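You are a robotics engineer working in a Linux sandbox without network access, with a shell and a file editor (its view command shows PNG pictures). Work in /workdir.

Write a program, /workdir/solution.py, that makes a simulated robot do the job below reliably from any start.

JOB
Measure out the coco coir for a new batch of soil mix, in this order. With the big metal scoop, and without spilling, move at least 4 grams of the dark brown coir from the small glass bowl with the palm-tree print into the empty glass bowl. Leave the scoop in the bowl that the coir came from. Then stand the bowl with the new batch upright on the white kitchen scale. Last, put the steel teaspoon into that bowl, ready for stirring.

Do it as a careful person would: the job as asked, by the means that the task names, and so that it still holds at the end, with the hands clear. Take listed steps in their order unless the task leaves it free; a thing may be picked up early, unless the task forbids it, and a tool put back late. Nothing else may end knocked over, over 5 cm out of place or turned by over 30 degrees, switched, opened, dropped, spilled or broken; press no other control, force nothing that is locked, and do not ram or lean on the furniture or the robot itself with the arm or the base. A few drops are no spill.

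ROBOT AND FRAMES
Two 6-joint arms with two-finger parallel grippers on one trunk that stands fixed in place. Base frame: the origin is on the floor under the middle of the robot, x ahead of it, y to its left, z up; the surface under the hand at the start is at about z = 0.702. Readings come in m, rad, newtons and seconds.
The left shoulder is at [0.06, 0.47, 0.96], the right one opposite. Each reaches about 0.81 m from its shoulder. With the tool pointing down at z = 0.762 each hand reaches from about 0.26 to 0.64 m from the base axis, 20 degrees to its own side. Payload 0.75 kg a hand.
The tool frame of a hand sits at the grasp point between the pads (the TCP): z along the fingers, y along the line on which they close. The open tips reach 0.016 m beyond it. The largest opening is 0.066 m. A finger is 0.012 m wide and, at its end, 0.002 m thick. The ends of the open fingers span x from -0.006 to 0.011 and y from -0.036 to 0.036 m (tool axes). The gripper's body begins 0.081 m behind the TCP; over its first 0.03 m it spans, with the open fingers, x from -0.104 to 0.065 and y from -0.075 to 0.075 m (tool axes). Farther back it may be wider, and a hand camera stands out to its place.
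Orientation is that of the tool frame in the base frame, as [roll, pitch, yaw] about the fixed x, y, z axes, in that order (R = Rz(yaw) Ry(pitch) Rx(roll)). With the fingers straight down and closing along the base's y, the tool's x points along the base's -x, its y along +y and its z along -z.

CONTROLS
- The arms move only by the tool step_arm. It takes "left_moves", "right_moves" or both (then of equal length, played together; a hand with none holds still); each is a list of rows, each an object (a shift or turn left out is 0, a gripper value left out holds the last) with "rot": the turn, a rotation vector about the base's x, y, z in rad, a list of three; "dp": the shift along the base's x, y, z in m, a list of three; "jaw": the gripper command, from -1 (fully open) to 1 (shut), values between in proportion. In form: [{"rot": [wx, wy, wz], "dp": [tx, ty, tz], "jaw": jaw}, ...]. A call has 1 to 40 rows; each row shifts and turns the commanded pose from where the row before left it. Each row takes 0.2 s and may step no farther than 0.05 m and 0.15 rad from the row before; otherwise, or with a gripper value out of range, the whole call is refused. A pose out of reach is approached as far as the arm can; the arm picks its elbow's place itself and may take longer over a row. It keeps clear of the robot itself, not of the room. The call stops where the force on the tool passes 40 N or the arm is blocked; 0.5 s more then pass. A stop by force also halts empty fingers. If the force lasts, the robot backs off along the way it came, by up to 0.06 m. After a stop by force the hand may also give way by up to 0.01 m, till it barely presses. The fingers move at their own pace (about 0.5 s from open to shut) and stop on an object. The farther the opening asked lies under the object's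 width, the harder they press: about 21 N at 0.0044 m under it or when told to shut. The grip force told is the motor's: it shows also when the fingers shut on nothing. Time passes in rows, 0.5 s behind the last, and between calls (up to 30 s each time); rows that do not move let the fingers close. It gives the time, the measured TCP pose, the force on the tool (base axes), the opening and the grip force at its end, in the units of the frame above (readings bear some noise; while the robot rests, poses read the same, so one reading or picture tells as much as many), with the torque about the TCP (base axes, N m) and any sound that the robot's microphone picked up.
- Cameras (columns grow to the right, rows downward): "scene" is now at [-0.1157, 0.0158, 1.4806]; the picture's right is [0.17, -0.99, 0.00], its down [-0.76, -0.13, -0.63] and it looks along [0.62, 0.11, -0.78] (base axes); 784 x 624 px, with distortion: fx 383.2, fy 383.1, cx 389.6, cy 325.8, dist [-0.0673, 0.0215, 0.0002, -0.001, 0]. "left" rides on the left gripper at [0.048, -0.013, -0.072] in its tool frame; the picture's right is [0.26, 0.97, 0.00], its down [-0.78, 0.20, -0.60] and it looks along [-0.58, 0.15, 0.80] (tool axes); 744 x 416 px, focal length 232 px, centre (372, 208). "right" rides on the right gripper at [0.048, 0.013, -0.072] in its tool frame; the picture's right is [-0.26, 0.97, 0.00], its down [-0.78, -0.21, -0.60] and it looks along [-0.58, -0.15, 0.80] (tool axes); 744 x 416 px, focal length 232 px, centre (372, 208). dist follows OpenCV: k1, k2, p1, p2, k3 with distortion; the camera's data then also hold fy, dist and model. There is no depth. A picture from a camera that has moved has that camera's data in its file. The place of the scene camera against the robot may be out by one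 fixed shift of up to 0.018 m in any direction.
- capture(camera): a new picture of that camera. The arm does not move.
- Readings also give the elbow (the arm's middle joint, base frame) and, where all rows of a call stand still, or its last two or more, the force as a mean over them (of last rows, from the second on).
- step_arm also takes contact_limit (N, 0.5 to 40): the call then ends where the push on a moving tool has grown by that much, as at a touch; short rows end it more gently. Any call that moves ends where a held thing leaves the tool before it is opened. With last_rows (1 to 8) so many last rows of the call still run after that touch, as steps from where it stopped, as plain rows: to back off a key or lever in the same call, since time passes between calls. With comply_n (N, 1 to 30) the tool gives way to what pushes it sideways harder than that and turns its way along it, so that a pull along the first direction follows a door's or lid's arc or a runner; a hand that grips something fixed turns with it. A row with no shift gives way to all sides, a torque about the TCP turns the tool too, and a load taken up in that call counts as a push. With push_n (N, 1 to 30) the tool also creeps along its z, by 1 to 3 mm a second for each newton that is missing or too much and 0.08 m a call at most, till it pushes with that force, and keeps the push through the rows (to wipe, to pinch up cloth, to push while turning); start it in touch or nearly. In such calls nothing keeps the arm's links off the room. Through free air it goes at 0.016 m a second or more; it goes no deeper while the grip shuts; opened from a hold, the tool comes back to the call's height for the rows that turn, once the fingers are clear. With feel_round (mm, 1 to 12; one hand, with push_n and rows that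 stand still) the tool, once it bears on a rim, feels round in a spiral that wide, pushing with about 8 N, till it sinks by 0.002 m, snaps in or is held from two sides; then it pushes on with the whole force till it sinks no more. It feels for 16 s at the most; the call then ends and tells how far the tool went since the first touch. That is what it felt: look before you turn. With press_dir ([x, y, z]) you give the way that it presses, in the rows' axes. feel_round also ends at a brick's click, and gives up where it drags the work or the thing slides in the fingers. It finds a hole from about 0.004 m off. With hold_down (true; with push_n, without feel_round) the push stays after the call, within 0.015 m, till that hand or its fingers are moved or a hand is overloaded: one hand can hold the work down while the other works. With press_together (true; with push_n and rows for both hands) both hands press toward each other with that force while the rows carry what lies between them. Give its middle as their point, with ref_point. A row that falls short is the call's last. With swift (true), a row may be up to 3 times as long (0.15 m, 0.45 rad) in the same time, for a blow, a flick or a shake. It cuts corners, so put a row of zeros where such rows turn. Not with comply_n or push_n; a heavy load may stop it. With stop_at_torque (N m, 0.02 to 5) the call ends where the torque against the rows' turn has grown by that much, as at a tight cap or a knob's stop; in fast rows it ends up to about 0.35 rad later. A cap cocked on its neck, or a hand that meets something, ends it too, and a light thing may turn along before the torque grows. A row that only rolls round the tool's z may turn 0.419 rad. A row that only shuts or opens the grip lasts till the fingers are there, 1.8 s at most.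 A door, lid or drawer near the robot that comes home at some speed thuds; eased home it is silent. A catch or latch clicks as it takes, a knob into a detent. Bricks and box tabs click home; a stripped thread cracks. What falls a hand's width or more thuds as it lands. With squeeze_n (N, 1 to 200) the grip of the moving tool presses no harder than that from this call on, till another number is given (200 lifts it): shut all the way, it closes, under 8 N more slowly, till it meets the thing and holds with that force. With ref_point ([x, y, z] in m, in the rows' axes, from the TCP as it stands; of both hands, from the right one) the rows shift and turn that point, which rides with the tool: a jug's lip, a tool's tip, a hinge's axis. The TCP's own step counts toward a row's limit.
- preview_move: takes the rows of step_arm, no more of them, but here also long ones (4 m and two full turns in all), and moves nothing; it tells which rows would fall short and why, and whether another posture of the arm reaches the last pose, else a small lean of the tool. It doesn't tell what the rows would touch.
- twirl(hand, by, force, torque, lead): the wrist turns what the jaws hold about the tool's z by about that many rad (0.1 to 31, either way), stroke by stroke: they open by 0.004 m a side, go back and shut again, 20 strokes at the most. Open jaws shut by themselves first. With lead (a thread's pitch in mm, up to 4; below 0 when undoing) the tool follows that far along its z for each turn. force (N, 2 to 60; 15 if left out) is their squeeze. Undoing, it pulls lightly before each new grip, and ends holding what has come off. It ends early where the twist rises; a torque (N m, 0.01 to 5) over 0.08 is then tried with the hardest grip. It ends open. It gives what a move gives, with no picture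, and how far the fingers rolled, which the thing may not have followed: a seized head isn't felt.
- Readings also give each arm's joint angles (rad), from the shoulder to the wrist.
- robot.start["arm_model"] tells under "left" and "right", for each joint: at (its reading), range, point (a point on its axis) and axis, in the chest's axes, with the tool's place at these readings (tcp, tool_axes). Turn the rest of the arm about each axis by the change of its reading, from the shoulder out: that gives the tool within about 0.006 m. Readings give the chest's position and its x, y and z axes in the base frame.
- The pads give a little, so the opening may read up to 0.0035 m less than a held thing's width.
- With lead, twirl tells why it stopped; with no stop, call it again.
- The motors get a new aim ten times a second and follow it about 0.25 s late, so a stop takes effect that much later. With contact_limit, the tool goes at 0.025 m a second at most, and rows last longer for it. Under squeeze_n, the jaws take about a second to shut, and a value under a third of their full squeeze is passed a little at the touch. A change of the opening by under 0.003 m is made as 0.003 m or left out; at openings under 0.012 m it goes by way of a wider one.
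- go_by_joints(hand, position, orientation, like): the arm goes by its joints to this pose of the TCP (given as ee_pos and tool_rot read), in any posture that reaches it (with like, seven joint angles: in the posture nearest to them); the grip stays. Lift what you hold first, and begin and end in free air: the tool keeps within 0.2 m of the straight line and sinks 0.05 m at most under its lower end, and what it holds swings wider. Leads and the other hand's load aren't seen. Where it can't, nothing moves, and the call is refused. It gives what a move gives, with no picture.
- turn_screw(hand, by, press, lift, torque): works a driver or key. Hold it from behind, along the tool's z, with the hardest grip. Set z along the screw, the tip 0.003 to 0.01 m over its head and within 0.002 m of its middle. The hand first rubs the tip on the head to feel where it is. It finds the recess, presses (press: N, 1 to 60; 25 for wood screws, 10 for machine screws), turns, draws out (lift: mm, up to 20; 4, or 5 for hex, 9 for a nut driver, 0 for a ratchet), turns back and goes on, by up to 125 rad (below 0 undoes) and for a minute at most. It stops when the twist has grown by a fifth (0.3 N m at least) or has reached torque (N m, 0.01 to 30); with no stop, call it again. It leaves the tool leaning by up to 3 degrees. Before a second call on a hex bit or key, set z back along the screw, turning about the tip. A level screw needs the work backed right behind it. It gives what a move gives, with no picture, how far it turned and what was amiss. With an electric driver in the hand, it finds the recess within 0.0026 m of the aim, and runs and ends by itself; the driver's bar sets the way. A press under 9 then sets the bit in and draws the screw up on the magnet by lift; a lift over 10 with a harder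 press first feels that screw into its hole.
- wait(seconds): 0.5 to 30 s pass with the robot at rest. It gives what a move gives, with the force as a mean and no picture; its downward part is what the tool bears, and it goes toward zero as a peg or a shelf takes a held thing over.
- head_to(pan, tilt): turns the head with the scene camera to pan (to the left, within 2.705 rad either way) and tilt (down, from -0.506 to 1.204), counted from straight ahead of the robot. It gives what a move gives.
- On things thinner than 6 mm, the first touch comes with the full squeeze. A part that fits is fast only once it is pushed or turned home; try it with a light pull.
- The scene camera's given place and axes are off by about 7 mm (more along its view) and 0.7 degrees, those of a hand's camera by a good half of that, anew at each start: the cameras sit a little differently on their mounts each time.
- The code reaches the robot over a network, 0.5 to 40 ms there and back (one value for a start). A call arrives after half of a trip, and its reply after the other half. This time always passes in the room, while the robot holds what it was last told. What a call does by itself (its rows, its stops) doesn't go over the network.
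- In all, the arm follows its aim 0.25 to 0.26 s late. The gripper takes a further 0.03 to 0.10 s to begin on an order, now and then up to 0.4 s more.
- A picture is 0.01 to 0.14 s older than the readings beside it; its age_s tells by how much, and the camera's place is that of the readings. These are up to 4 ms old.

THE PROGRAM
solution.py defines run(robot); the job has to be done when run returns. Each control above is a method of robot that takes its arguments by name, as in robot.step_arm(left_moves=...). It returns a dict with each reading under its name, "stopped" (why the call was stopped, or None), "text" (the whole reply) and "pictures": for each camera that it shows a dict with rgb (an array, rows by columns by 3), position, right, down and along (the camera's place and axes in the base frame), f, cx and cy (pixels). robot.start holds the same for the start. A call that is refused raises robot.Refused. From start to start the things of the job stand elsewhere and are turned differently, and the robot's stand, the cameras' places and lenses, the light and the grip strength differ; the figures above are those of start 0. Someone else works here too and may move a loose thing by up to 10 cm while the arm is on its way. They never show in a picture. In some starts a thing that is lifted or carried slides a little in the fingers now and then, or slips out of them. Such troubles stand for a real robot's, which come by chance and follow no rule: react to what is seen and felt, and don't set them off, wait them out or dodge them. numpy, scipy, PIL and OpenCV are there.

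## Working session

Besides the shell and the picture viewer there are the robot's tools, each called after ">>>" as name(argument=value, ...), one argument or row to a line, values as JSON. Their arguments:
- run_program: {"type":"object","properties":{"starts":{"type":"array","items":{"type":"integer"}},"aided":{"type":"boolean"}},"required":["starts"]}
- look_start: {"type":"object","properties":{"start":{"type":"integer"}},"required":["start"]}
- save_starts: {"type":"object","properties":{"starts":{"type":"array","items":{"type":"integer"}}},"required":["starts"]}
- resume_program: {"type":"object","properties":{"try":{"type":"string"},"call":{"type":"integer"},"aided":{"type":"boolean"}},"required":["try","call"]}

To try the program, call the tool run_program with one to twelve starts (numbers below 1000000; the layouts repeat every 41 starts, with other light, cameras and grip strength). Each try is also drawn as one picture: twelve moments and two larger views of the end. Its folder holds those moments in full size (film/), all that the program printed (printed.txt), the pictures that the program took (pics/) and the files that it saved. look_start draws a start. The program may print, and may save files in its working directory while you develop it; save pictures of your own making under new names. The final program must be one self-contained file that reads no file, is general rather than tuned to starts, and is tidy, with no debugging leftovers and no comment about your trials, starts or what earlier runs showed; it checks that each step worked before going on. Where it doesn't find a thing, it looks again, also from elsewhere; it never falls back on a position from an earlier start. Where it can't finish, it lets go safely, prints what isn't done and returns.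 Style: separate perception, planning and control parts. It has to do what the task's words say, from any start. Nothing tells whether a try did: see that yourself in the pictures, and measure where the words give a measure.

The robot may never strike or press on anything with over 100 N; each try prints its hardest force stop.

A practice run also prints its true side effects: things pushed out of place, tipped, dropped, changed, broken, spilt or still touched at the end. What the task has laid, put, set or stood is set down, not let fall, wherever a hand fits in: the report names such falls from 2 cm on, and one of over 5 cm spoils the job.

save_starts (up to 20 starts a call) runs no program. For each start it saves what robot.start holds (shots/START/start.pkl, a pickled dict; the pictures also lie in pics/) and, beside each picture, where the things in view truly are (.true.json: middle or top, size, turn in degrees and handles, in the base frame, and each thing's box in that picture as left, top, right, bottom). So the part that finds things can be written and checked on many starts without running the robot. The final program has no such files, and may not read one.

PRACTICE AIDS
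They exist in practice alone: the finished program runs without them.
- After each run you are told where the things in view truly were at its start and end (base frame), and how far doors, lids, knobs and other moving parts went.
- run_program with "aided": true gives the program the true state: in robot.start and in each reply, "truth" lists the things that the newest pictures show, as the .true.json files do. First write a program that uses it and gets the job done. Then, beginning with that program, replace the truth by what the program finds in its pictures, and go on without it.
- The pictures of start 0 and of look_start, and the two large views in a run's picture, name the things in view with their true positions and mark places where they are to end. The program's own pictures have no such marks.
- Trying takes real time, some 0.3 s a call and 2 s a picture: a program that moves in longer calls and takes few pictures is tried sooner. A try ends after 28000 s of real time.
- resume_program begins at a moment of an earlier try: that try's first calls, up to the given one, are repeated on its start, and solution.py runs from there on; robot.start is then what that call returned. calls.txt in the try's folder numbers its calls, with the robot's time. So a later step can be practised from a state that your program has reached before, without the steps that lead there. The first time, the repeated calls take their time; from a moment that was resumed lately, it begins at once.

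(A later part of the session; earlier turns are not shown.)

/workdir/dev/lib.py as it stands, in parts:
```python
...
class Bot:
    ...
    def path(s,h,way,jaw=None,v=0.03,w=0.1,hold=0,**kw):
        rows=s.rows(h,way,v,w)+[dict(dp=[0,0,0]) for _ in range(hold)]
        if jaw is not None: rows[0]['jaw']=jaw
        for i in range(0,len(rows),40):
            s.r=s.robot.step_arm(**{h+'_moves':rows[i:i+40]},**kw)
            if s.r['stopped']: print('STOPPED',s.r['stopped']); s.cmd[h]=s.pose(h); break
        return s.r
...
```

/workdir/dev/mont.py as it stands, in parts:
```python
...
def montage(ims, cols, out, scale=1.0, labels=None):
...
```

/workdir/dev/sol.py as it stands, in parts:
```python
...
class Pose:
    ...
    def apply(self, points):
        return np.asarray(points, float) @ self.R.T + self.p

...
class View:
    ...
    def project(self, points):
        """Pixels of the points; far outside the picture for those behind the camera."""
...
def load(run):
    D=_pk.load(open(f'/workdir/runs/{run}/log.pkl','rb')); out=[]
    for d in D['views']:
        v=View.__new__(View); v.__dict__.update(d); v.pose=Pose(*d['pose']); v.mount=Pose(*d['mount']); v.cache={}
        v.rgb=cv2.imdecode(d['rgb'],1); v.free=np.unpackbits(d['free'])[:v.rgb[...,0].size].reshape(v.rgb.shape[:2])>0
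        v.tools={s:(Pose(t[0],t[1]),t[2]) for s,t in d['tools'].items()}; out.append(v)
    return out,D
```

```bash
cd /workdir; cat src/20_control.py; cat src/30_calibration.py
```

```text
# =============================================================================
# Control
# =============================================================================

PARKED = np.array([-0.15, -0.35, 1.9, 0.0, 1.5, 0.0])
FULL_OPENING = 0.066


class Arm:
    """Moves one arm along paths of true joint angles.

    The true angles are the read ones plus offsets that calibration finds. Friction
    makes each joint trail its command, so the command leads by that much.
    """

    PLAY = np.array([0.003, 0.017, 0.009, 0.004, 0.006, 0.004])

    def __init__(self, rig, side):
        self.rig, self.side = rig, side
        self.kin = Kinematics(side, rig.reading)
        self.offsets = np.zeros(6)
        self.base_error = np.zeros(3)
        self.mount_error = np.zeros(6)
        self.anchor()

    def read(self, name):
        return self.rig.reading[f"{self.side}_{name}"]

    def read_pose(self):
        return Pose(self.read("ee_pos"), Rotation.from_euler("xyz", self.read("tool_rot")).as_matrix())

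    def read_joints(self):
        q = self.kin.inverse(self.read_pose())
        return np.delete(self.read("joint angles"), 2) if q is None else q

    def joints(self):
        return self.read_joints() + self.offsets

    def forward(self, q):
        return self.kin.forward(q).shifted(self.base_error)

    def pose(self):
        return self.forward(self.joints())

    def inverse(self, tool):
        return self.kin.inverse(tool.shifted(-self.base_error))

    def room(self, q):
        """How far the joints are from their ends, from a straight elbow and a straight wrist."""
        if q is None:
            return -1.0
        read = q - self.offsets
        return min((read - self.kin.low).min(), (self.kin.high - read).min(), read[2] - 0.35, read[4] - 0.15)

    def opening(self):
        return self.read("opening")

    def anchor(self):
        """Take the present reading for the commanded pose."""
        self.aim = self.read_pose()
        self.goal = self.read_joints()
        self.way = np.zeros(6)
        self.trim = np.zeros(6)

    def _rows_to(self, read_goal):
        self.way = np.clip(self.way + (read_goal - self.goal) / 0.004, -1, 1)
        self.goal = read_goal
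        aim = self.kin.forward(read_goal + self.trim + self.way * self.PLAY)
        distance, angle = self.aim.gap(aim)
        n = int(max(distance / 0.048, angle / 0.145)) + 1
        row = {"dp": ((aim.p - self.aim.p) / n).tolist(), "rot": (rot_log(aim.R @ self.aim.R.T) / n).tolist()}
        self.aim = aim
        return [dict(row) for _ in range(n)]

    def _send(self, rows, **options):
        for k in range(0, len(rows), 40):
            self.rig.reading = self.rig.robot.step_arm(**{f"{self.side}_moves": rows[k:k + 40]}, **options)
            if self.rig.reading["stopped"]:
                self.anchor()
                return False
        return True

    def follow(self, path, **options):
        """Play the joint angles, one set to a row. False if the move was stopped."""
        return self._send([row for q in path for row in self._rows_to(q - self.offsets)], **options)

    def glide(self, path, speed=0.035, turn=0.12):
        """Go straight in joint space from each set of joint angles to the next."""
        dense, here = [], self.goal + self.offsets
        for q in path:
            distance = self.forward(here).gap(self.forward(q))[0]
            n = int(max(distance / speed, np.abs(q - here).max() / turn)) + 1
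            dense += [here + (q - here) * (k + 1) / n for k in range(n)]
            here = q
        return self.follow(dense)

    def settle(self, tolerance=0.0015, tries=3):
        """Trim the command until the tool rests where it is wanted; in free air only."""
        for _ in range(tries):
            distance, angle = self.read_pose().gap(self.kin.forward(self.goal))
            if distance < tolerance and angle < 8 * tolerance:
                break
            error = self.goal - self.read_joints()
            backward = (error * self.way < 0) & (np.abs(error) > 0.002)
            self.way = np.where(backward, np.sign(error), self.way)
            self.trim = np.clip(self.trim + np.where(backward, 0.5, 0.9) * error, -0.04, 0.04)
            if not self._send(self._rows_to(self.goal)):
                return False
        return True

    def grip(self, width, **options):
        """Move the fingers to an opening; zero shuts them on whatever lies between."""
        jaw = float(np.clip(1 - 2 * width / FULL_OPENING, -1, 1))
        return self._send([{"jaw": jaw}, {"jaw": jaw}], **options)


class Rig:
    """The robot's two arms and three cameras."""

    def __init__(self, robot):
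        self.robot = robot
        self.reading = robot.start
        self.arms = {side: Arm(self, side) for side in SIDES}
        self.scene_error = np.zeros(6)

    def aim_head(self, pan, tilt):
        self.reading = self.robot.head_to(pan=pan, tilt=tilt)

    def look(self, name):
        """A new picture, with the camera's pose as calibration has it."""
        if name in SIDES:
            self.reading = self.robot.wait(seconds=0.5)
        view = View(self.robot.capture(camera=name)["pictures"][name], name)
        view.mount = view.pose
        if name in SIDES:
            view.joints = self.arms[name].read_joints()
            view.mount = self.arms[name].kin.forward(view.joints).inv() @ view.pose
        self.place_camera(view)
        return view

    def place_camera(self, view):
        if view.name in SIDES:
            arm = self.arms[view.name]
            view.pose = arm.forward(view.joints + arm.offsets).nudged(arm.mount_error) @ view.mount
        else:
            view.pose = view.mount.nudged(self.scene_error)


# =============================================================================
# Perception: calibration
# =============================================================================

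SURVEY_POSTURES = np.array([
    [-0.1, 0.1, 1.9, 0.5, 1.1, -1.8],
    [0.3, -0.5, 2.6, 0.9, 0.7, -0.7],
    [0.4, 0.5, 1.2, -0.2, 1.9, -0.2],
    [0.7, 0.7, 1.1, 0.7, 1.4, 0.2],
    [1.1, 0.7, 1.0, -0.6, 1.4, 1.2],
    [0.9, 0.7, 1.0, 0.0, 1.0, -1.5],
    [1.4, 0.1, 1.8, -0.7, 1.6, -1.5],
    [0.9, 0.0, 1.6, 0.0, 1.7, 0.6],
])


def finger_mask(views):
    """Pixels of one hand's camera that its open fingers cover: dark in nearly every picture."""
    brightness = np.array([v.rgb.max(-1) for v in views], np.float32)
    brightness /= np.percentile(brightness, 90, axis=(1, 2), keepdims=True)
    dark = (np.percentile(brightness, 75, axis=0) < 0.5).astype(np.uint8)
    dark = cv2.morphologyEx(dark, cv2.MORPH_CLOSE, np.ones((15, 15)))
    return cv2.dilate(dark, np.ones((9, 9))) > 0


def find_features(view):
    """Rays and descriptors of features: in the picture itself, and in its plan of the table."""
    sift = cv2.SIFT_create(1200, contrastThreshold=0.015)
    grey = cv2.createCLAHE(2.0, (6, 6)).apply(cv2.cvtColor(view.rgb, cv2.COLOR_RGB2GRAY))
    free = view.free.astype(np.uint8)
    grid = Grid(0.14, 0.8, -0.6, 0.55, 0.0013)
    plan = view.sample(grey, grid.points(TABLE))
    plan_free = cv2.erode(view.sample(free, grid.points(TABLE)), np.ones((9, 9)))
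    sets = []
    for image, mask in ((grey, free), (plan, plan_free)):
        keys, descriptors = sift.detectAndCompute(image, mask)
        if len(keys) < 3:
            sets.append(None)
            continue
        pixels = np.array([key.pt for key in keys]) - 0.25
        if image is plan:
            pixels = view.project(np.c_[grid.place(pixels[:, ::-1]), np.full(len(keys), TABLE)])
        sets.append((view.rays(pixels), np.sqrt(descriptors / descriptors.sum(1, keepdims=True))))
    return sets


def match_features(views):
    """Pairs of rays that show the same point: the two views' numbers, then the two rays."""
    features = [find_features(view) for view in views]
    matches = []
    for i in range(len(views)):
        for j in range(i):
            for first, second in zip(features[i], features[j]):
                if first is None or second is None:
                    continue
                likeness = first[1] @ second[1].T
                rows, best = np.arange(len(likeness)), likeness.argmax(1)
                top, mutual = likeness[rows, best], likeness.argmax(0)[best] == rows
                likeness[rows, best] = -1
                good = mutual & (1 - top < 0.6 * (1 - likeness.max(1)))
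                if good.sum() >= 5:
                    matches.append((np.full(good.sum(), i), np.full(good.sum(), j),
                                    first[0][good], second[0][best[good]]))
    if not matches:
        raise Trouble("the cameras show nothing to calibrate the arms by")
    return [np.concatenate(column) for column in zip(*matches)]


def calibrate(rig, views):
    """Find the joints' offsets and the cameras' true places, so that all views agree.

    Matched rays have to meet, and most of them on the table. Returns, for each camera,
    the number of matches that agree in the end.
    """
    i, j, ray_i, ray_j = match_features(views)
    arm_spread = [0.03, 0.015, 0.015, 0.06, 0.03, 0.06] + [0.002] * 3 + [0.005] * 3 + [0.004] * 3
    spread = np.array([0.015] * 3 + [0.012] * 3 + arm_spread * 2)

    def misfit(x):
        rig.scene_error = x[:6]
        for side, part in zip(SIDES, x[6:].reshape(2, -1)):
            arm = rig.arms[side]
            arm.offsets, arm.base_error, arm.mount_error = part[:6], part[6:9], part[9:]
        for view in views:
            rig.place_camera(view)
        p, R = np.array([v.pose.p for v in views]), np.array([v.pose.R for v in views])
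        a, b = np.einsum("nij,nj->ni", R[i], ray_i), np.einsum("nij,nj->ni", R[j], ray_j)
        base = p[j] - p[i]
        normal_a, normal_b = np.cross(base, a), np.cross(base, b)
        skew = (normal_a * b).sum(1) / np.sqrt((normal_a**2 + normal_b**2).sum(1))
        reach_a = (TABLE - p[i, 2:]) / np.minimum(a[:, 2:], -0.05)
        reach_b = (TABLE - p[j, 2:]) / np.minimum(b[:, 2:], -0.05)
        apart = (a * reach_a - b * reach_b - base)[:, :2] / np.hypot(reach_a, reach_b)
        return np.c_[skew, apart] * 232

    x = np.zeros(len(spread))
    for scale in (40, 30, 20, 12, 8, 5, 3, 2, 1.5, 1, 1, 0.7, 0.5, 0.5, 0.5):
        r = misfit(x)
        slope = np.stack([(misfit(x + 1e-5 * e) - r).ravel() / 1e-5 for e in np.eye(len(x))], 1)
        meeting = 1 / (1 + (r[:, 0] / scale)**2)**2
        on_table = 0.3 / (1 + (r[:, 1]**2 + r[:, 2]**2) / (1.5 * scale)**2)**2
        weight = np.c_[meeting, on_table, on_table].ravel() * 0.3 / scale**2
        x = x - np.linalg.solve((slope.T * weight) @ slope + np.diag(spread**-2),
                                slope.T @ (weight * r.ravel()) + x / spread**2)
    agree = np.linalg.norm(misfit(x), axis=1) < 1.5
    names = np.array([view.name for view in views])
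    return {name: int((agree & ((names[i] == name) | (names[j] == name))).sum()) for name in SIDES + ("scene",)}
```

```bash
cd /workdir; cat dev/build.sh dev/harness.py dev/common.py dev/e1.py dev/mont.py; cat dev/v4.py
```

```text
#!/bin/bash
# build.sh [experiment file]  -> solution.py ; also dev/sol.py for offline use
cd /workdir
cat src/*.py dev/harness.py > dev/sol.py
if [ -n "$1" ]; then cat src/*.py dev/harness.py "$@" > solution.py; else cat src/*.py > solution.py; fi
python3 -m py_compile solution.py

# ---------------- dev harness ----------------
import pickle as _pk, time as _time
np.set_printoptions(suppress=True,precision=3,linewidth=200)
_F=open('out.txt','w') if __name__!='sol' else None
def P(*a): print(*a,file=_F,flush=True)
class Spy:
    def __init__(s,robot):
        s._r=robot; s.start=robot.start; s.Refused=robot.Refused; s.calls=[]; s.truth={}; s.n=0
        s._take(robot.start)
    def _take(s,r):
        for t in r.get('truth') or []: s.truth[t['name']]=t
    def __getattr__(s,name):
        f=getattr(s._r,name)
        def g(**kw):
            r=f(**kw); s._take(r); s.n+=1
            s.calls.append((name,kw,{k:v for k,v in r.items() if k not in('pictures','text')}))
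            if r.get('stopped'): P('STOPPED',s.n,r['stopped'])
            return r
        return g
VIEWS=[]
_look=Rig.look
def _spy_look(self,name,*a,**k):
    v=_look(self,name,*a,**k); v.n=self.robot.n; v.truth=dict(self.robot.truth); v.tools={s:(a.pose(),a.opening()) for s,a in self.arms.items()}; VIEWS.append(v); return v
Rig.look=_spy_look
def dump(robot):
    def pack(v):
        d={k:x for k,x in v.__dict__.items() if k not in('cache','pose','mount','tools')}
        d['pose']=(v.pose.p,v.pose.R); d['mount']=(v.mount.p,v.mount.R); d['tools']={s:(t.p,t.R,o) for s,(t,o) in v.tools.items()}
        d['rgb']=cv2.imencode('.png',v.rgb)[1]; d['free']=np.packbits(v.free); return d
    _pk.dump(dict(views=[pack(v) for v in VIEWS],calls=robot.calls,start={k:v for k,v in robot.start.items() if k!='pictures'}),open('log.pkl','wb'))
def load(run):
    D=_pk.load(open(f'/workdir/runs/{run}/log.pkl','rb')); out=[]
    for d in D['views']:
        v=View.__new__(View); v.__dict__.update(d); v.pose=Pose(*d['pose']); v.mount=Pose(*d['mount']); v.cache={}
        v.rgb=cv2.imdecode(d['rgb'],1); v.free=np.unpackbits(d['free'])[:v.rgb[...,0].size].reshape(v.rgb.shape[:2])>0
        v.tools={s:(Pose(t[0],t[1]),t[2]) for s,t in d['tools'].items()}; out.append(v)
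    return out,D

def survey(rig):
    for a in rig.arms.values(): a.glide([PARKED],0.045,0.14)
    rig.aim_head(0.0,0.85)
    views=[rig.look('scene')]
    for side,a in rig.arms.items():
        own=[]
        for q in SURVEY_POSTURES:
            a.glide([q],0.045,0.14); own.append(rig.look(side))
        a.glide([PARKED],0.045,0.14)
        m=~finger_mask(own); a.free=m
        for v in own: v.free=m
        views+=own
    t=_time.time(); n=calibrate(rig,views); P('cal',n,round(_time.time()-t,1),rig.scene_error)
    for a in rig.arms.values(): P(np.degrees(a.offsets),a.base_error*1000,a.mount_error[:3]*1000,np.degrees(a.mount_error[3:]))
    return views
def cart(a,poses,step=0.02,turn=0.1):
    qs=[a.inverse(p) for p in in_steps([a.forward(a.goal+a.offsets)]+poses,step,turn)[1:]]
    assert min(a.room(q) for q in qs)>0,[a.room(q) for q in qs]
    return a.follow(qs)
def err(a): 
    w=a.forward(a.goal+a.offsets); h=a.pose(); return np.round((h.p-w.p)*1000,1),np.round(np.degrees(rot_log(h.R@w.R.T)),1)
def tool_axes(z,x):
    z=unit(z); x=unit(np.array(x,float)-z*(np.array(x)@z)); return np.column_stack([x,np.cross(z,x),z])
def look_at(a,target,direction,dist,roll_ref):
    """tool pose whose camera sees target in the clear part of the picture"""
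    ray=unit([-0.2,-0.13*a.kin.sign,1.0]); cam=np.array([0.048,0.013*a.kin.sign,-0.072])
    R=tool_axes(direction,roll_ref)@tool_axes(ray,[1,0,0]).T
    return Pose(np.array(target)-unit(direction)*dist-R@cam,R)
def run(robot):
    robot=Spy(robot)
    try: experiment(robot)
    finally: dump(robot)
def experiment(robot):
    rig=Rig(robot); survey(rig); a=rig.arms['right']; L=rig.arms['left']
    s=robot.truth['flour scoop']; back=heading(np.radians(s['yaw'])); g=np.array(s['handles'][0])
    best=None
    for gam in np.radians([60,75,90]):
      for sx in (1,-1):
        z=-back*np.cos(gam)-UP*np.sin(gam); T=Pose(g,tool_axes(z,sx*back)); q=a.inverse(T); P(gam,sx,q,a.room(q))
        if a.room(q)>0.1 and best is None: best=T
    T=best
    a.glide([a.inverse(T.shifted(UP*0.15))]); P(err(a))
    cart(a,[T.shifted(UP*0.05)]); P(err(a)); a.settle(); P('settled',err(a),a.trim); rig.look('right')
    cart(a,[T],0.012); P(err(a)); a.settle(); P('settled',err(a),a.trim); rig.look('right')
    a.grip(0); P('open',a.opening(),a.read('gripper_force')); rig.look('right'); P(robot.truth['flour scoop'])
    cart(a,[T.shifted(UP*0.18)]); rig.look('right'); P(robot.truth['flour scoop'],a.pose().p)
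    rel=Pose(s['centre'],rot_z(np.radians(s['yaw']))).inv()@T
    c=np.array([0.36,-0.05,0.88])
    S=Pose(c,rot_z(np.radians(180+20)))
    a.glide([a.inverse(S@rel)]); a.settle(); rig.look('scene'); P(robot.truth['flour scoop'],err(a))
    for d,up in (([0.3,-1,0.0],UP),([0.3,-1,-0.5],UP),([0.2,-0.6,-1],UP),([-0.5,-1,-0.6],UP)):
        q=L.inverse(look_at(L,c,d,0.2,up)); P(q,L.room(q))
        if L.room(q)>0: L.glide([q]); rig.look('left'); P(robot.truth['flour scoop'])
import sys, cv2, numpy as np
def montage(ims, cols, out, scale=1.0, labels=None):
    ims=[cv2.resize(i,None,fx=scale,fy=scale,interpolation=cv2.INTER_AREA if scale<1 else cv2.INTER_CUBIC) if scale!=1 else i.copy() for i in ims]
    h=max(i.shape[0] for i in ims); w=max(i.shape[1] for i in ims)
    rows=(len(ims)+cols-1)//cols
    M=np.zeros((rows*h,cols*w,3),np.uint8)
    for k,i in enumerate(ims):
        if i.ndim==2: i=cv2.cvtColor(i,cv2.COLOR_GRAY2BGR)
        if labels is not None: cv2.putText(i,str(labels[k]),(3,14),0,0.5,(0,255,255),1)
        M[(k//cols)*h:(k//cols)*h+i.shape[0],(k%cols)*w:(k%cols)*w+i.shape[1]]=i
    cv2.imwrite(out,M)
if __name__=='__main__':
    out,cols,scale=sys.argv[1],int(sys.argv[2]),float(sys.argv[3])
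    montage([cv2.imread(f) for f in sys.argv[4:]],cols,out,scale,[f.split('/')[-1] for f in sys.argv[4:]])
import sys,glob; sys.path.insert(0,'/workdir/dev')
from sol import *; from mont import montage
from scipy.optimize import least_squares
from scipy.interpolate import PchipInterpolator as PI
V7,_=load('007_start3'); V8,_=load('008_start0')
def TP(v):
    t=v.truth['flour scoop']; c=np.array(t['centre']); h=np.array(t['handles'][0]); return Pose(c,rot_z(np.radians(t['yaw'])))
# scoop frame: origin where handle axis meets the back wall, x to the tip
F0=Pose([0.020,0,0.001],rot_x(np.radians(11.2))@rot_z(np.pi))
groups=[(V7[-4:],TP(V7[-2])@F0),([V7[k] for k in (17,18)],TP(V7[17])@F0),([V8[k] for k in (19,20)],TP(V8[19])@F0)]
U=np.array([0,0.04,0.07,0.09,0.105,0.118,0.126,0.13])
sh0=np.r_[[0.0,0.04,0.07,0.09,0.105,0.118,0.127,0.13],[0.036,0.0375,0.0375,0.036,0.032,0.023,0.012,0],[0.0105,0.0105,0.010,0.006,-0.001,-0.010,-0.015,-0.017], [0.008,0.0075,0.0085,0.0105,0.009],0.07,-0.089]
def curves(sh):
    X,W,H=sh[:8],sh[8:16].copy(),sh[16:24]; W[-1]=0
    pts=np.c_[X,W,H]; full=np.r_[pts,pts[-2::-1]*[1,-1,1]]; s=np.r_[0,np.cumsum(np.linalg.norm(np.diff(np.r_[np.c_[sh0[:8],sh0[8:16],sh0[16:24]],(np.c_[sh0[:8],-sh0[8:16],sh0[16:24]])[-2::-1]],axis=0),axis=1))]
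    from scipy.interpolate import CubicSpline
    f=CubicSpline(s,full); t=np.linspace(0.002,s[-1]-0.002,110); rim=f(t); T=unit(f(t,1))
    b=np.linspace(-0.93,0.93,24)[:,None]; back=np.array([X[0],0,H[0]])+b*[0,W[0],0]
    return np.r_[rim,back],np.r_[T,np.tile([0,1,0],(24,1))]
def metal(v):
    f=v.rgb.astype(np.float32)+8; return np.log(f[...,0]/f[...,2])
def measure(v,X,T,rad):
    u=v.project(X); t=unit(v.project(X+T*1e-3)-u+1e-9); n=np.c_[-t[:,1],t[:,0]]
    o=np.arange(-rad,rad+0.01,0.25); g=(u[:,None]+n[:,None]*o[None,:,None]).astype(np.float32)
    im=cv2.GaussianBlur(v.rgb.astype(np.float32),(0,0),0.6); p=cv2.remap(im,g[...,0],g[...,1],cv2.INTER_LINEAR)
    d=np.linalg.norm(p[:,4:]-p[:,:-4],axis=2); k=d.argmax(1); ok=(d.max(1)>15)&(u[:,0]>8)&(u[:,0]<736)&(u[:,1]>8)&(u[:,1]<408)
    return u+n*o[2:-2][k][:,None],n,ok
x=np.r_[sh0,np.zeros(18)]
for rad in (9,7,5,4,3,2.5,2.5):
    M=[]
    X,T=curves(x[:31])
    for g,(vs,S) in enumerate(groups):
        S2=S.nudged(x[31+6*g:37+6*g])
        for v in vs: M.append((g,v,*measure(v,S2.apply(X),T@S2.R.T,rad*(2 if g==1 else 1))))
    def res(x):
        X,T=curves(x[:31]); r=[]
        for g,v,u,n,ok in M:
            r.append((((v.project(groups[g][1].nudged(x[31+6*g:37+6*g]).apply(X))-u)*n).sum(1)*ok)*(0.5 if g==1 else 1))
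        return np.r_[np.concatenate(r),(x[:8]-sh0[:8])/[0.0001,0.0003,0.0003,0.001,0.001,0.002,0.002,0.004],(x[8:31]-sh0[8:])/0.005,x[31:]/np.tile([0.004,0.004,0.002,0.05,0.03,0.05],3)]
    x=least_squares(res,x,loss='cauchy',f_scale=max(rad/4,0.7),x_scale=0.01,max_nfev=15).x
print(np.round(x[:24].reshape(3,8)*1000,1)); print(x[31:].reshape(3,6)*[1000,1000,1000,57.3,57.3,57.3])
ims=[]
def rect(v,S,plane,off,res=0.00035):
    a=np.arange(-0.1,0.145,res); b=np.arange(0.05,-0.05,-res) if plane=='top' else np.arange(0.035,-0.035,-res); A,B=np.meshgrid(a,b)
    X=np.stack([A,B,np.full_like(A,off)],-1) if plane=='top' else np.stack([A,np.full_like(A,off),B],-1)
    im=v.sample(v.rgb,S.apply(X))[...,::-1].copy()
    for xx in np.arange(-0.09,0.141,0.01):
        for y in np.arange(-0.04,0.041,0.01): cv2.circle(im,(int((xx+0.1)/res),int((b[0]-y)/res)),1,(0,0,255) if abs(xx)<1e-6 or abs(y)<1e-6 else (255,0,0),-1)
    c=S.inv().apply(v.pose.p); C=curves(x[:31])[0]; ax=2 if plane=='top' else 1; C=c+(C-c)*((off-c[ax])/(C[:,ax]-c[ax]))[:,None]
    for p in C: cv2.circle(im,(int((p[0]+0.1)/res),int((b[0]-p[3-ax])/res)),1,(0,255,0),-1)
    return im
G=[g[1].nudged(x[31+6*k:37+6*k]) for k,g in enumerate(groups)]
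for g in G[1:]: print('rest',g.p[2],Rotation.from_matrix(g.R).as_euler('xyz',degrees=True))
montage([rect(V7[-4],G[0],'side',0),rect(V7[-3],G[0],'side',0),rect(V7[18],G[1],'top',0.003),rect(V8[20],G[2],'top',0.003)],2,'view/m1.png')
```

View /workdir/start0/pics/000_scene.png

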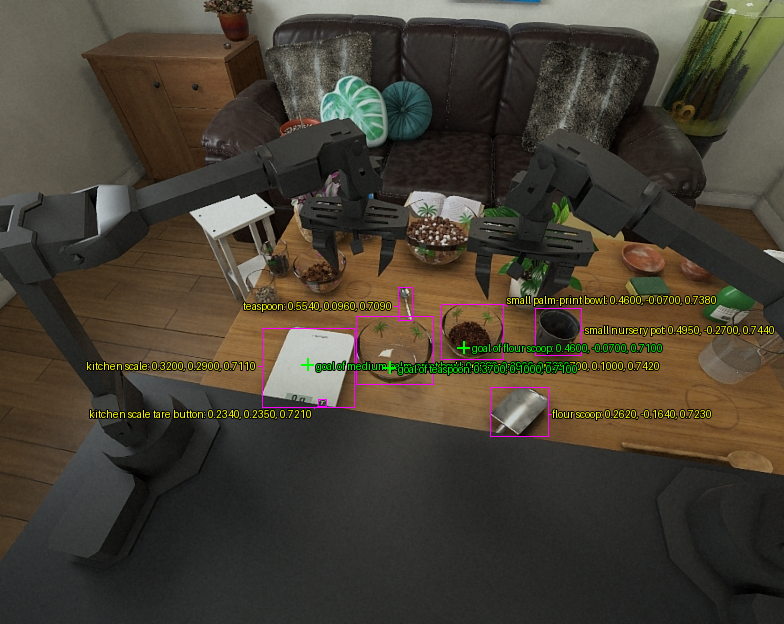

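```bash
cd /workdir; export OMP_NUM_THREADS=1; cat > dev/t0.py <<'E'
import sys; sys.path.insert(0,'/workdir/dev')
from sol import *; from mont import montage
V,D=load('007_start3')
montage([v.rgb[...,::-1] for v in V[1:17]],4,'view/m1.png',0.62,list(range(1,17)))
print(V[0].truth.keys())
for k,t in V[16].truth.items(): print(t)
E
python3 dev/t0.py
```

```text
dict_keys(['flour scoop', 'small palm-print bowl', 'medium palm-print bowl', 'kitchen scale pan', 'teaspoon', 'kitchen scale tare button', 'kitchen scale', 'small nursery pot', 'wooden spoon', 'measuring jug', 'plain glass tumbler'])
{'name': 'flour scoop', 'centre': [0.33, -0.227, 0.723], 'size': [0.219, 0.075, 0.041], 'yaw': -124.0, 'tilt': 0, 'foot_top_z': [0.702, 0.743], 'handles': [[0.295, -0.282, 0.727]]}
{'name': 'small palm-print bowl', 'centre': [0.51, -0.12, 0.738], 'size': [0.144, 0.144, 0.073], 'yaw': -90.0, 'tilt': 0, 'foot_top_z': [0.702, 0.775]}
{'name': 'medium palm-print bowl', 'centre': [0.42, 0.05, 0.742], 'size': [0.17, 0.17, 0.081], 'yaw': -90.0, 'tilt': 0, 'foot_top_z': [0.702, 0.783]}
{'name': 'kitchen scale pan', 'top': [0.388, 0.24, 0.72], 'size': [0.146, 0.14], 'yaw': -90.0}
{'name': 'teaspoon', 'centre': [0.606, 0.088, 0.709], 'size': [0.14, 0.029, 0.014], 'yaw': 127.0, 'tilt': 0, 'foot_top_z': [0.702, 0.716], 'handles': [[0.618, 0.073, 0.709]]}
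{'name': 'kitchen scale tare button', 'centre': [0.284, 0.185, 0.721], 'handles': [[0.284, 0.185, 0.723]], 'moves': 'slides', 'axis': [0.0, 0.0, -1.0], 'now': -0.0, 'shut_open': [0.0, 0.002]}
{'name': 'kitchen scale', 'centre': [0.37, 0.24, 0.711], 'size': [0.17, 0.22, 0.018], 'yaw': -90.0, 'tilt': 0, 'foot_top_z': [0.702, 0.72]}
{'name': 'small nursery pot', 'centre': [0.545, -0.32, 0.744], 'size': [0.095, 0.095, 0.085], 'yaw': -90.0, 'tilt': 0, 'foot_top_z': [0.702, 0.787]}
{'name': 'wooden spoon', 'centre': [0.3, -0.6, 0.71], 'size': [0.299, 0.048, 0.016], 'yaw': -90.0, 'tilt': 0, 'foot_top_z': [0.702, 0.718], 'handles': [[0.3, -0.541, 0.708]]}
{'name': 'measuring jug', 'centre': [0.55, -0.75, 0.774], 'size': [0.173, 0.12, 0.145], 'yaw': -70.0, 'tilt': 0, 'foot_top_z': [0.702, 0.847], 'handles': [[0.577, -0.826, 0.782]]}
{'name': 'plain glass tumbler', 'centre': [0.565, 0.425, 0.745], 'size': [0.073, 0.071, 0.085], 'yaw': -20.0, 'tilt': 0, 'foot_top_z': [0.702, 0.787]}
{'name': 'potted climbing plant', 'centre': [0.74, -0.27, 0.815], 'size': [0.302, 0.312, 0.226], 'yaw': -90.0, 'tilt': 0, 'foot_top_z': [0.702, 0.928]}
{'name': 'sponge', 'centre': [0.775, -0.61, 0.718], 'corners': [[0.814, -0.648, 0.705], [0.795, -0.56, 0.705], [0.736, -0.572, 0.705], [0.755, -0.66, 0.731]], 'top_z': 0.734}
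{'name': 'small flamingo bowl', 'centre': [0.66, 0.295, 0.738], 'size': [0.144, 0.144, 0.073], 'yaw': -35.0, 'tilt': 0, 'foot_top_z': [0.702, 0.775]}
{'name': 'big palm-print bowl', 'centre': [0.85, -0.005, 0.758], 'size': [0.227, 0.227, 0.113], 'yaw': -90.0, 'tilt': 0, 'foot_top_z': [0.702, 0.815]}
{'name': 'palm-print tumbler', 'centre': [0.69, 0.435, 0.745], 'size': [0.073, 0.071, 0.085], 'yaw': 0.0, 'tilt': 0, 'foot_top_z': [0.702, 0.787]}
{'name': 'paper cocktail parasol', 'centre': [0.871, 0.22, 0.83], 'size': [0.067, 0.067, 0.1], 'yaw': -85.0, 'tilt': 28, 'foot_top_z': [0.77, 0.891]}
```

View /workdir/view/m1.png

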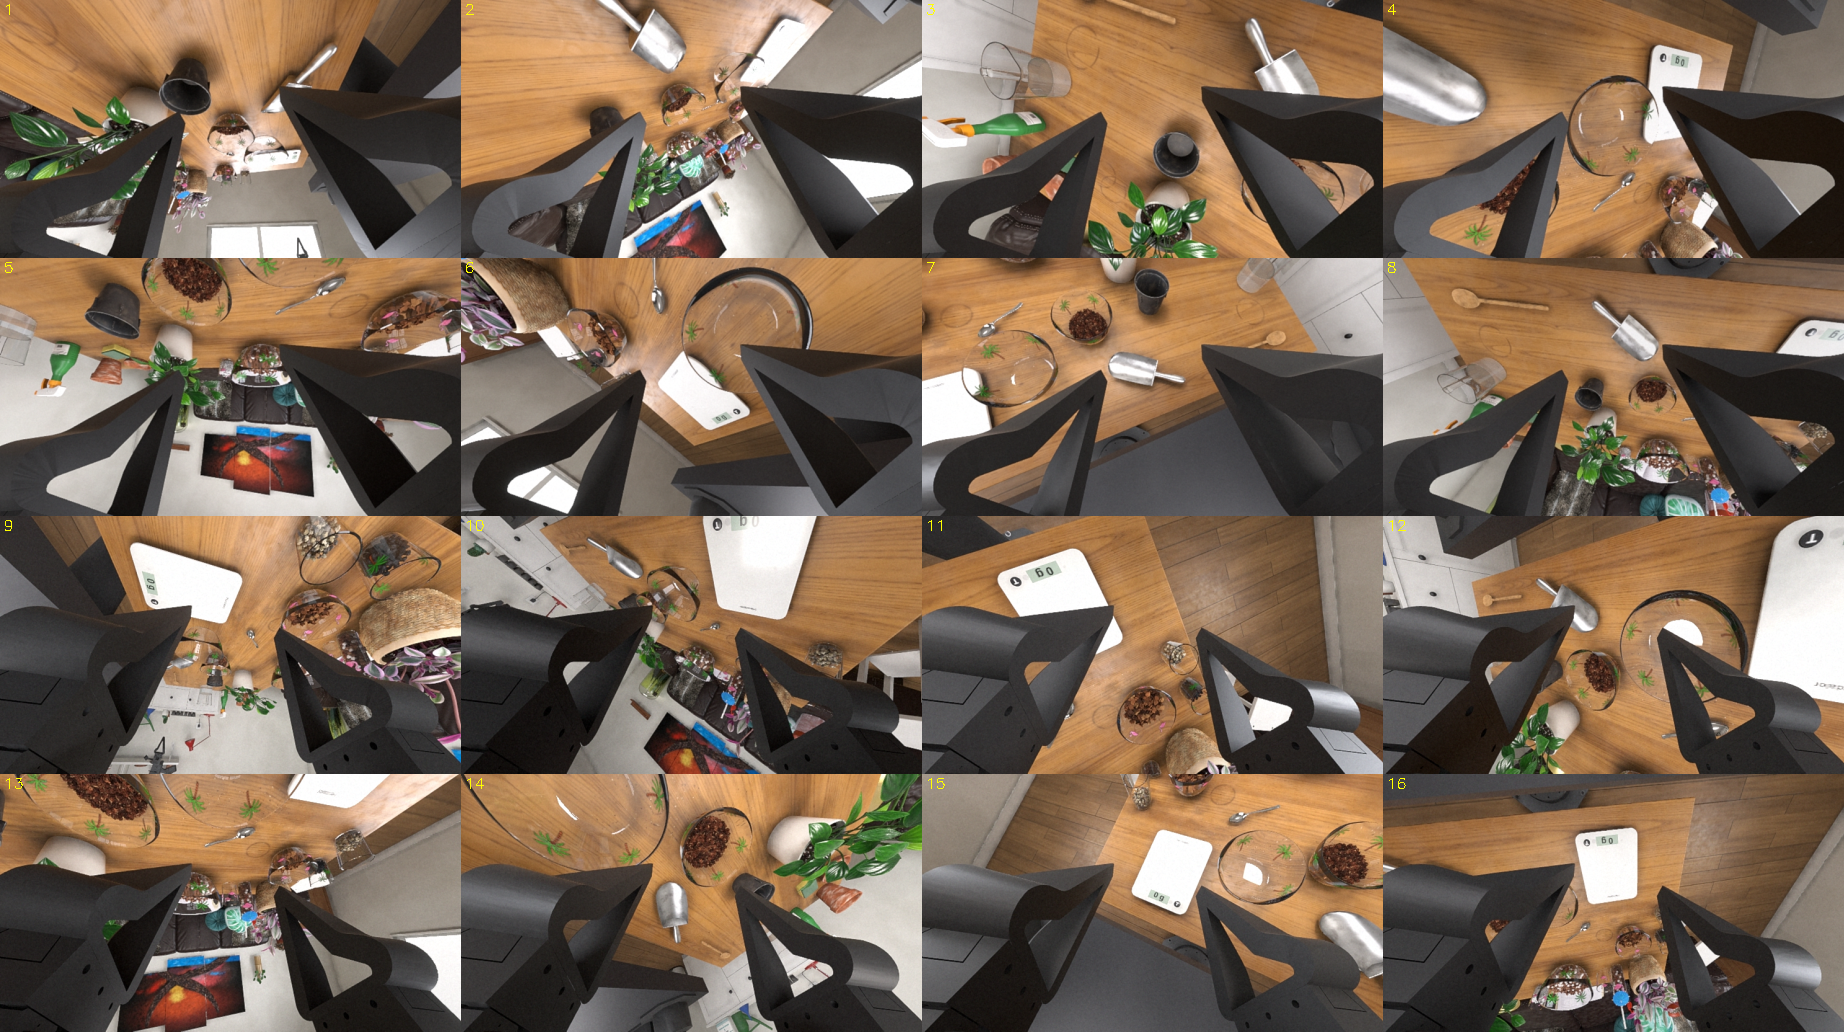

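```bash
cd /workdir; export OMP_NUM_THREADS=1; cat > dev/t0.py <<'E'
import sys; sys.path.insert(0,'/workdir/dev')
from sol import *; from mont import montage
import itertools
V,D=load('007_start3')
ims=[]
def box(im,v,T,lo,hi,col,s):
    C=np.array(list(itertools.product(*zip(lo,hi))))
    for i in range(8):
        for j in range(i):
            if (C[i]!=C[j]).sum()==1:
                u=v.project(T.apply(np.linspace(C[i],C[j],10)))*s+0.5*(s-1)
                cv2.polylines(im,[u.astype(np.int32)],False,col,1)
for v in V[-5:-1]:
    s=1.25 if v.name!='scene' else 1.0
    im=cv2.resize((255*(v.rgb[...,::-1]/255.)**0.55).astype(np.uint8),None,fx=s,fy=s,interpolation=cv2.INTER_CUBIC)
    box(im,v,v.tools['right'][0],[-0.104,-0.075,-0.111],[0.065,0.075,-0.081],(0,0,255),s)
    ims.append(im)
montage(ims,2,'view/m1.png')
E
python3 dev/t0.py; head -12 runs/007_start3/calls.txt; wc -l runs/007_start3/calls.txt; python3 -c "
import pickle;D=pickle.load(open('/workdir/runs/007_start3/log.pkl','rb'));print(len(D['calls']))"; ls runs/007_start3 runs/007_start3/film
```

```text
1 2.8 s step_arm
2 5.7 s step_arm
3 6.7 s head_to
4 6.7 s capture
5 10.0 s step_arm
6 11.1 s wait
7 11.1 s capture
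8 13.6 s step_arm
9 14.6 s wait
10 14.6 s capture
11 17.3 s step_arm
12 18.3 s wait
90 runs/007_start3/calls.txt
90
runs/007_start3:
calls.txt
film
film.png
log.pkl
out.txt
pics
printed.txt
solution.py

runs/007_start3/film:
00_0s.png
01_7s.png
02_21s.png
03_35s.png
04_49s.png
05_63s.png
06_74s.png
07_94s.png
08_107s.png
09_124s.png
10_132s.png
11_147s.png
```

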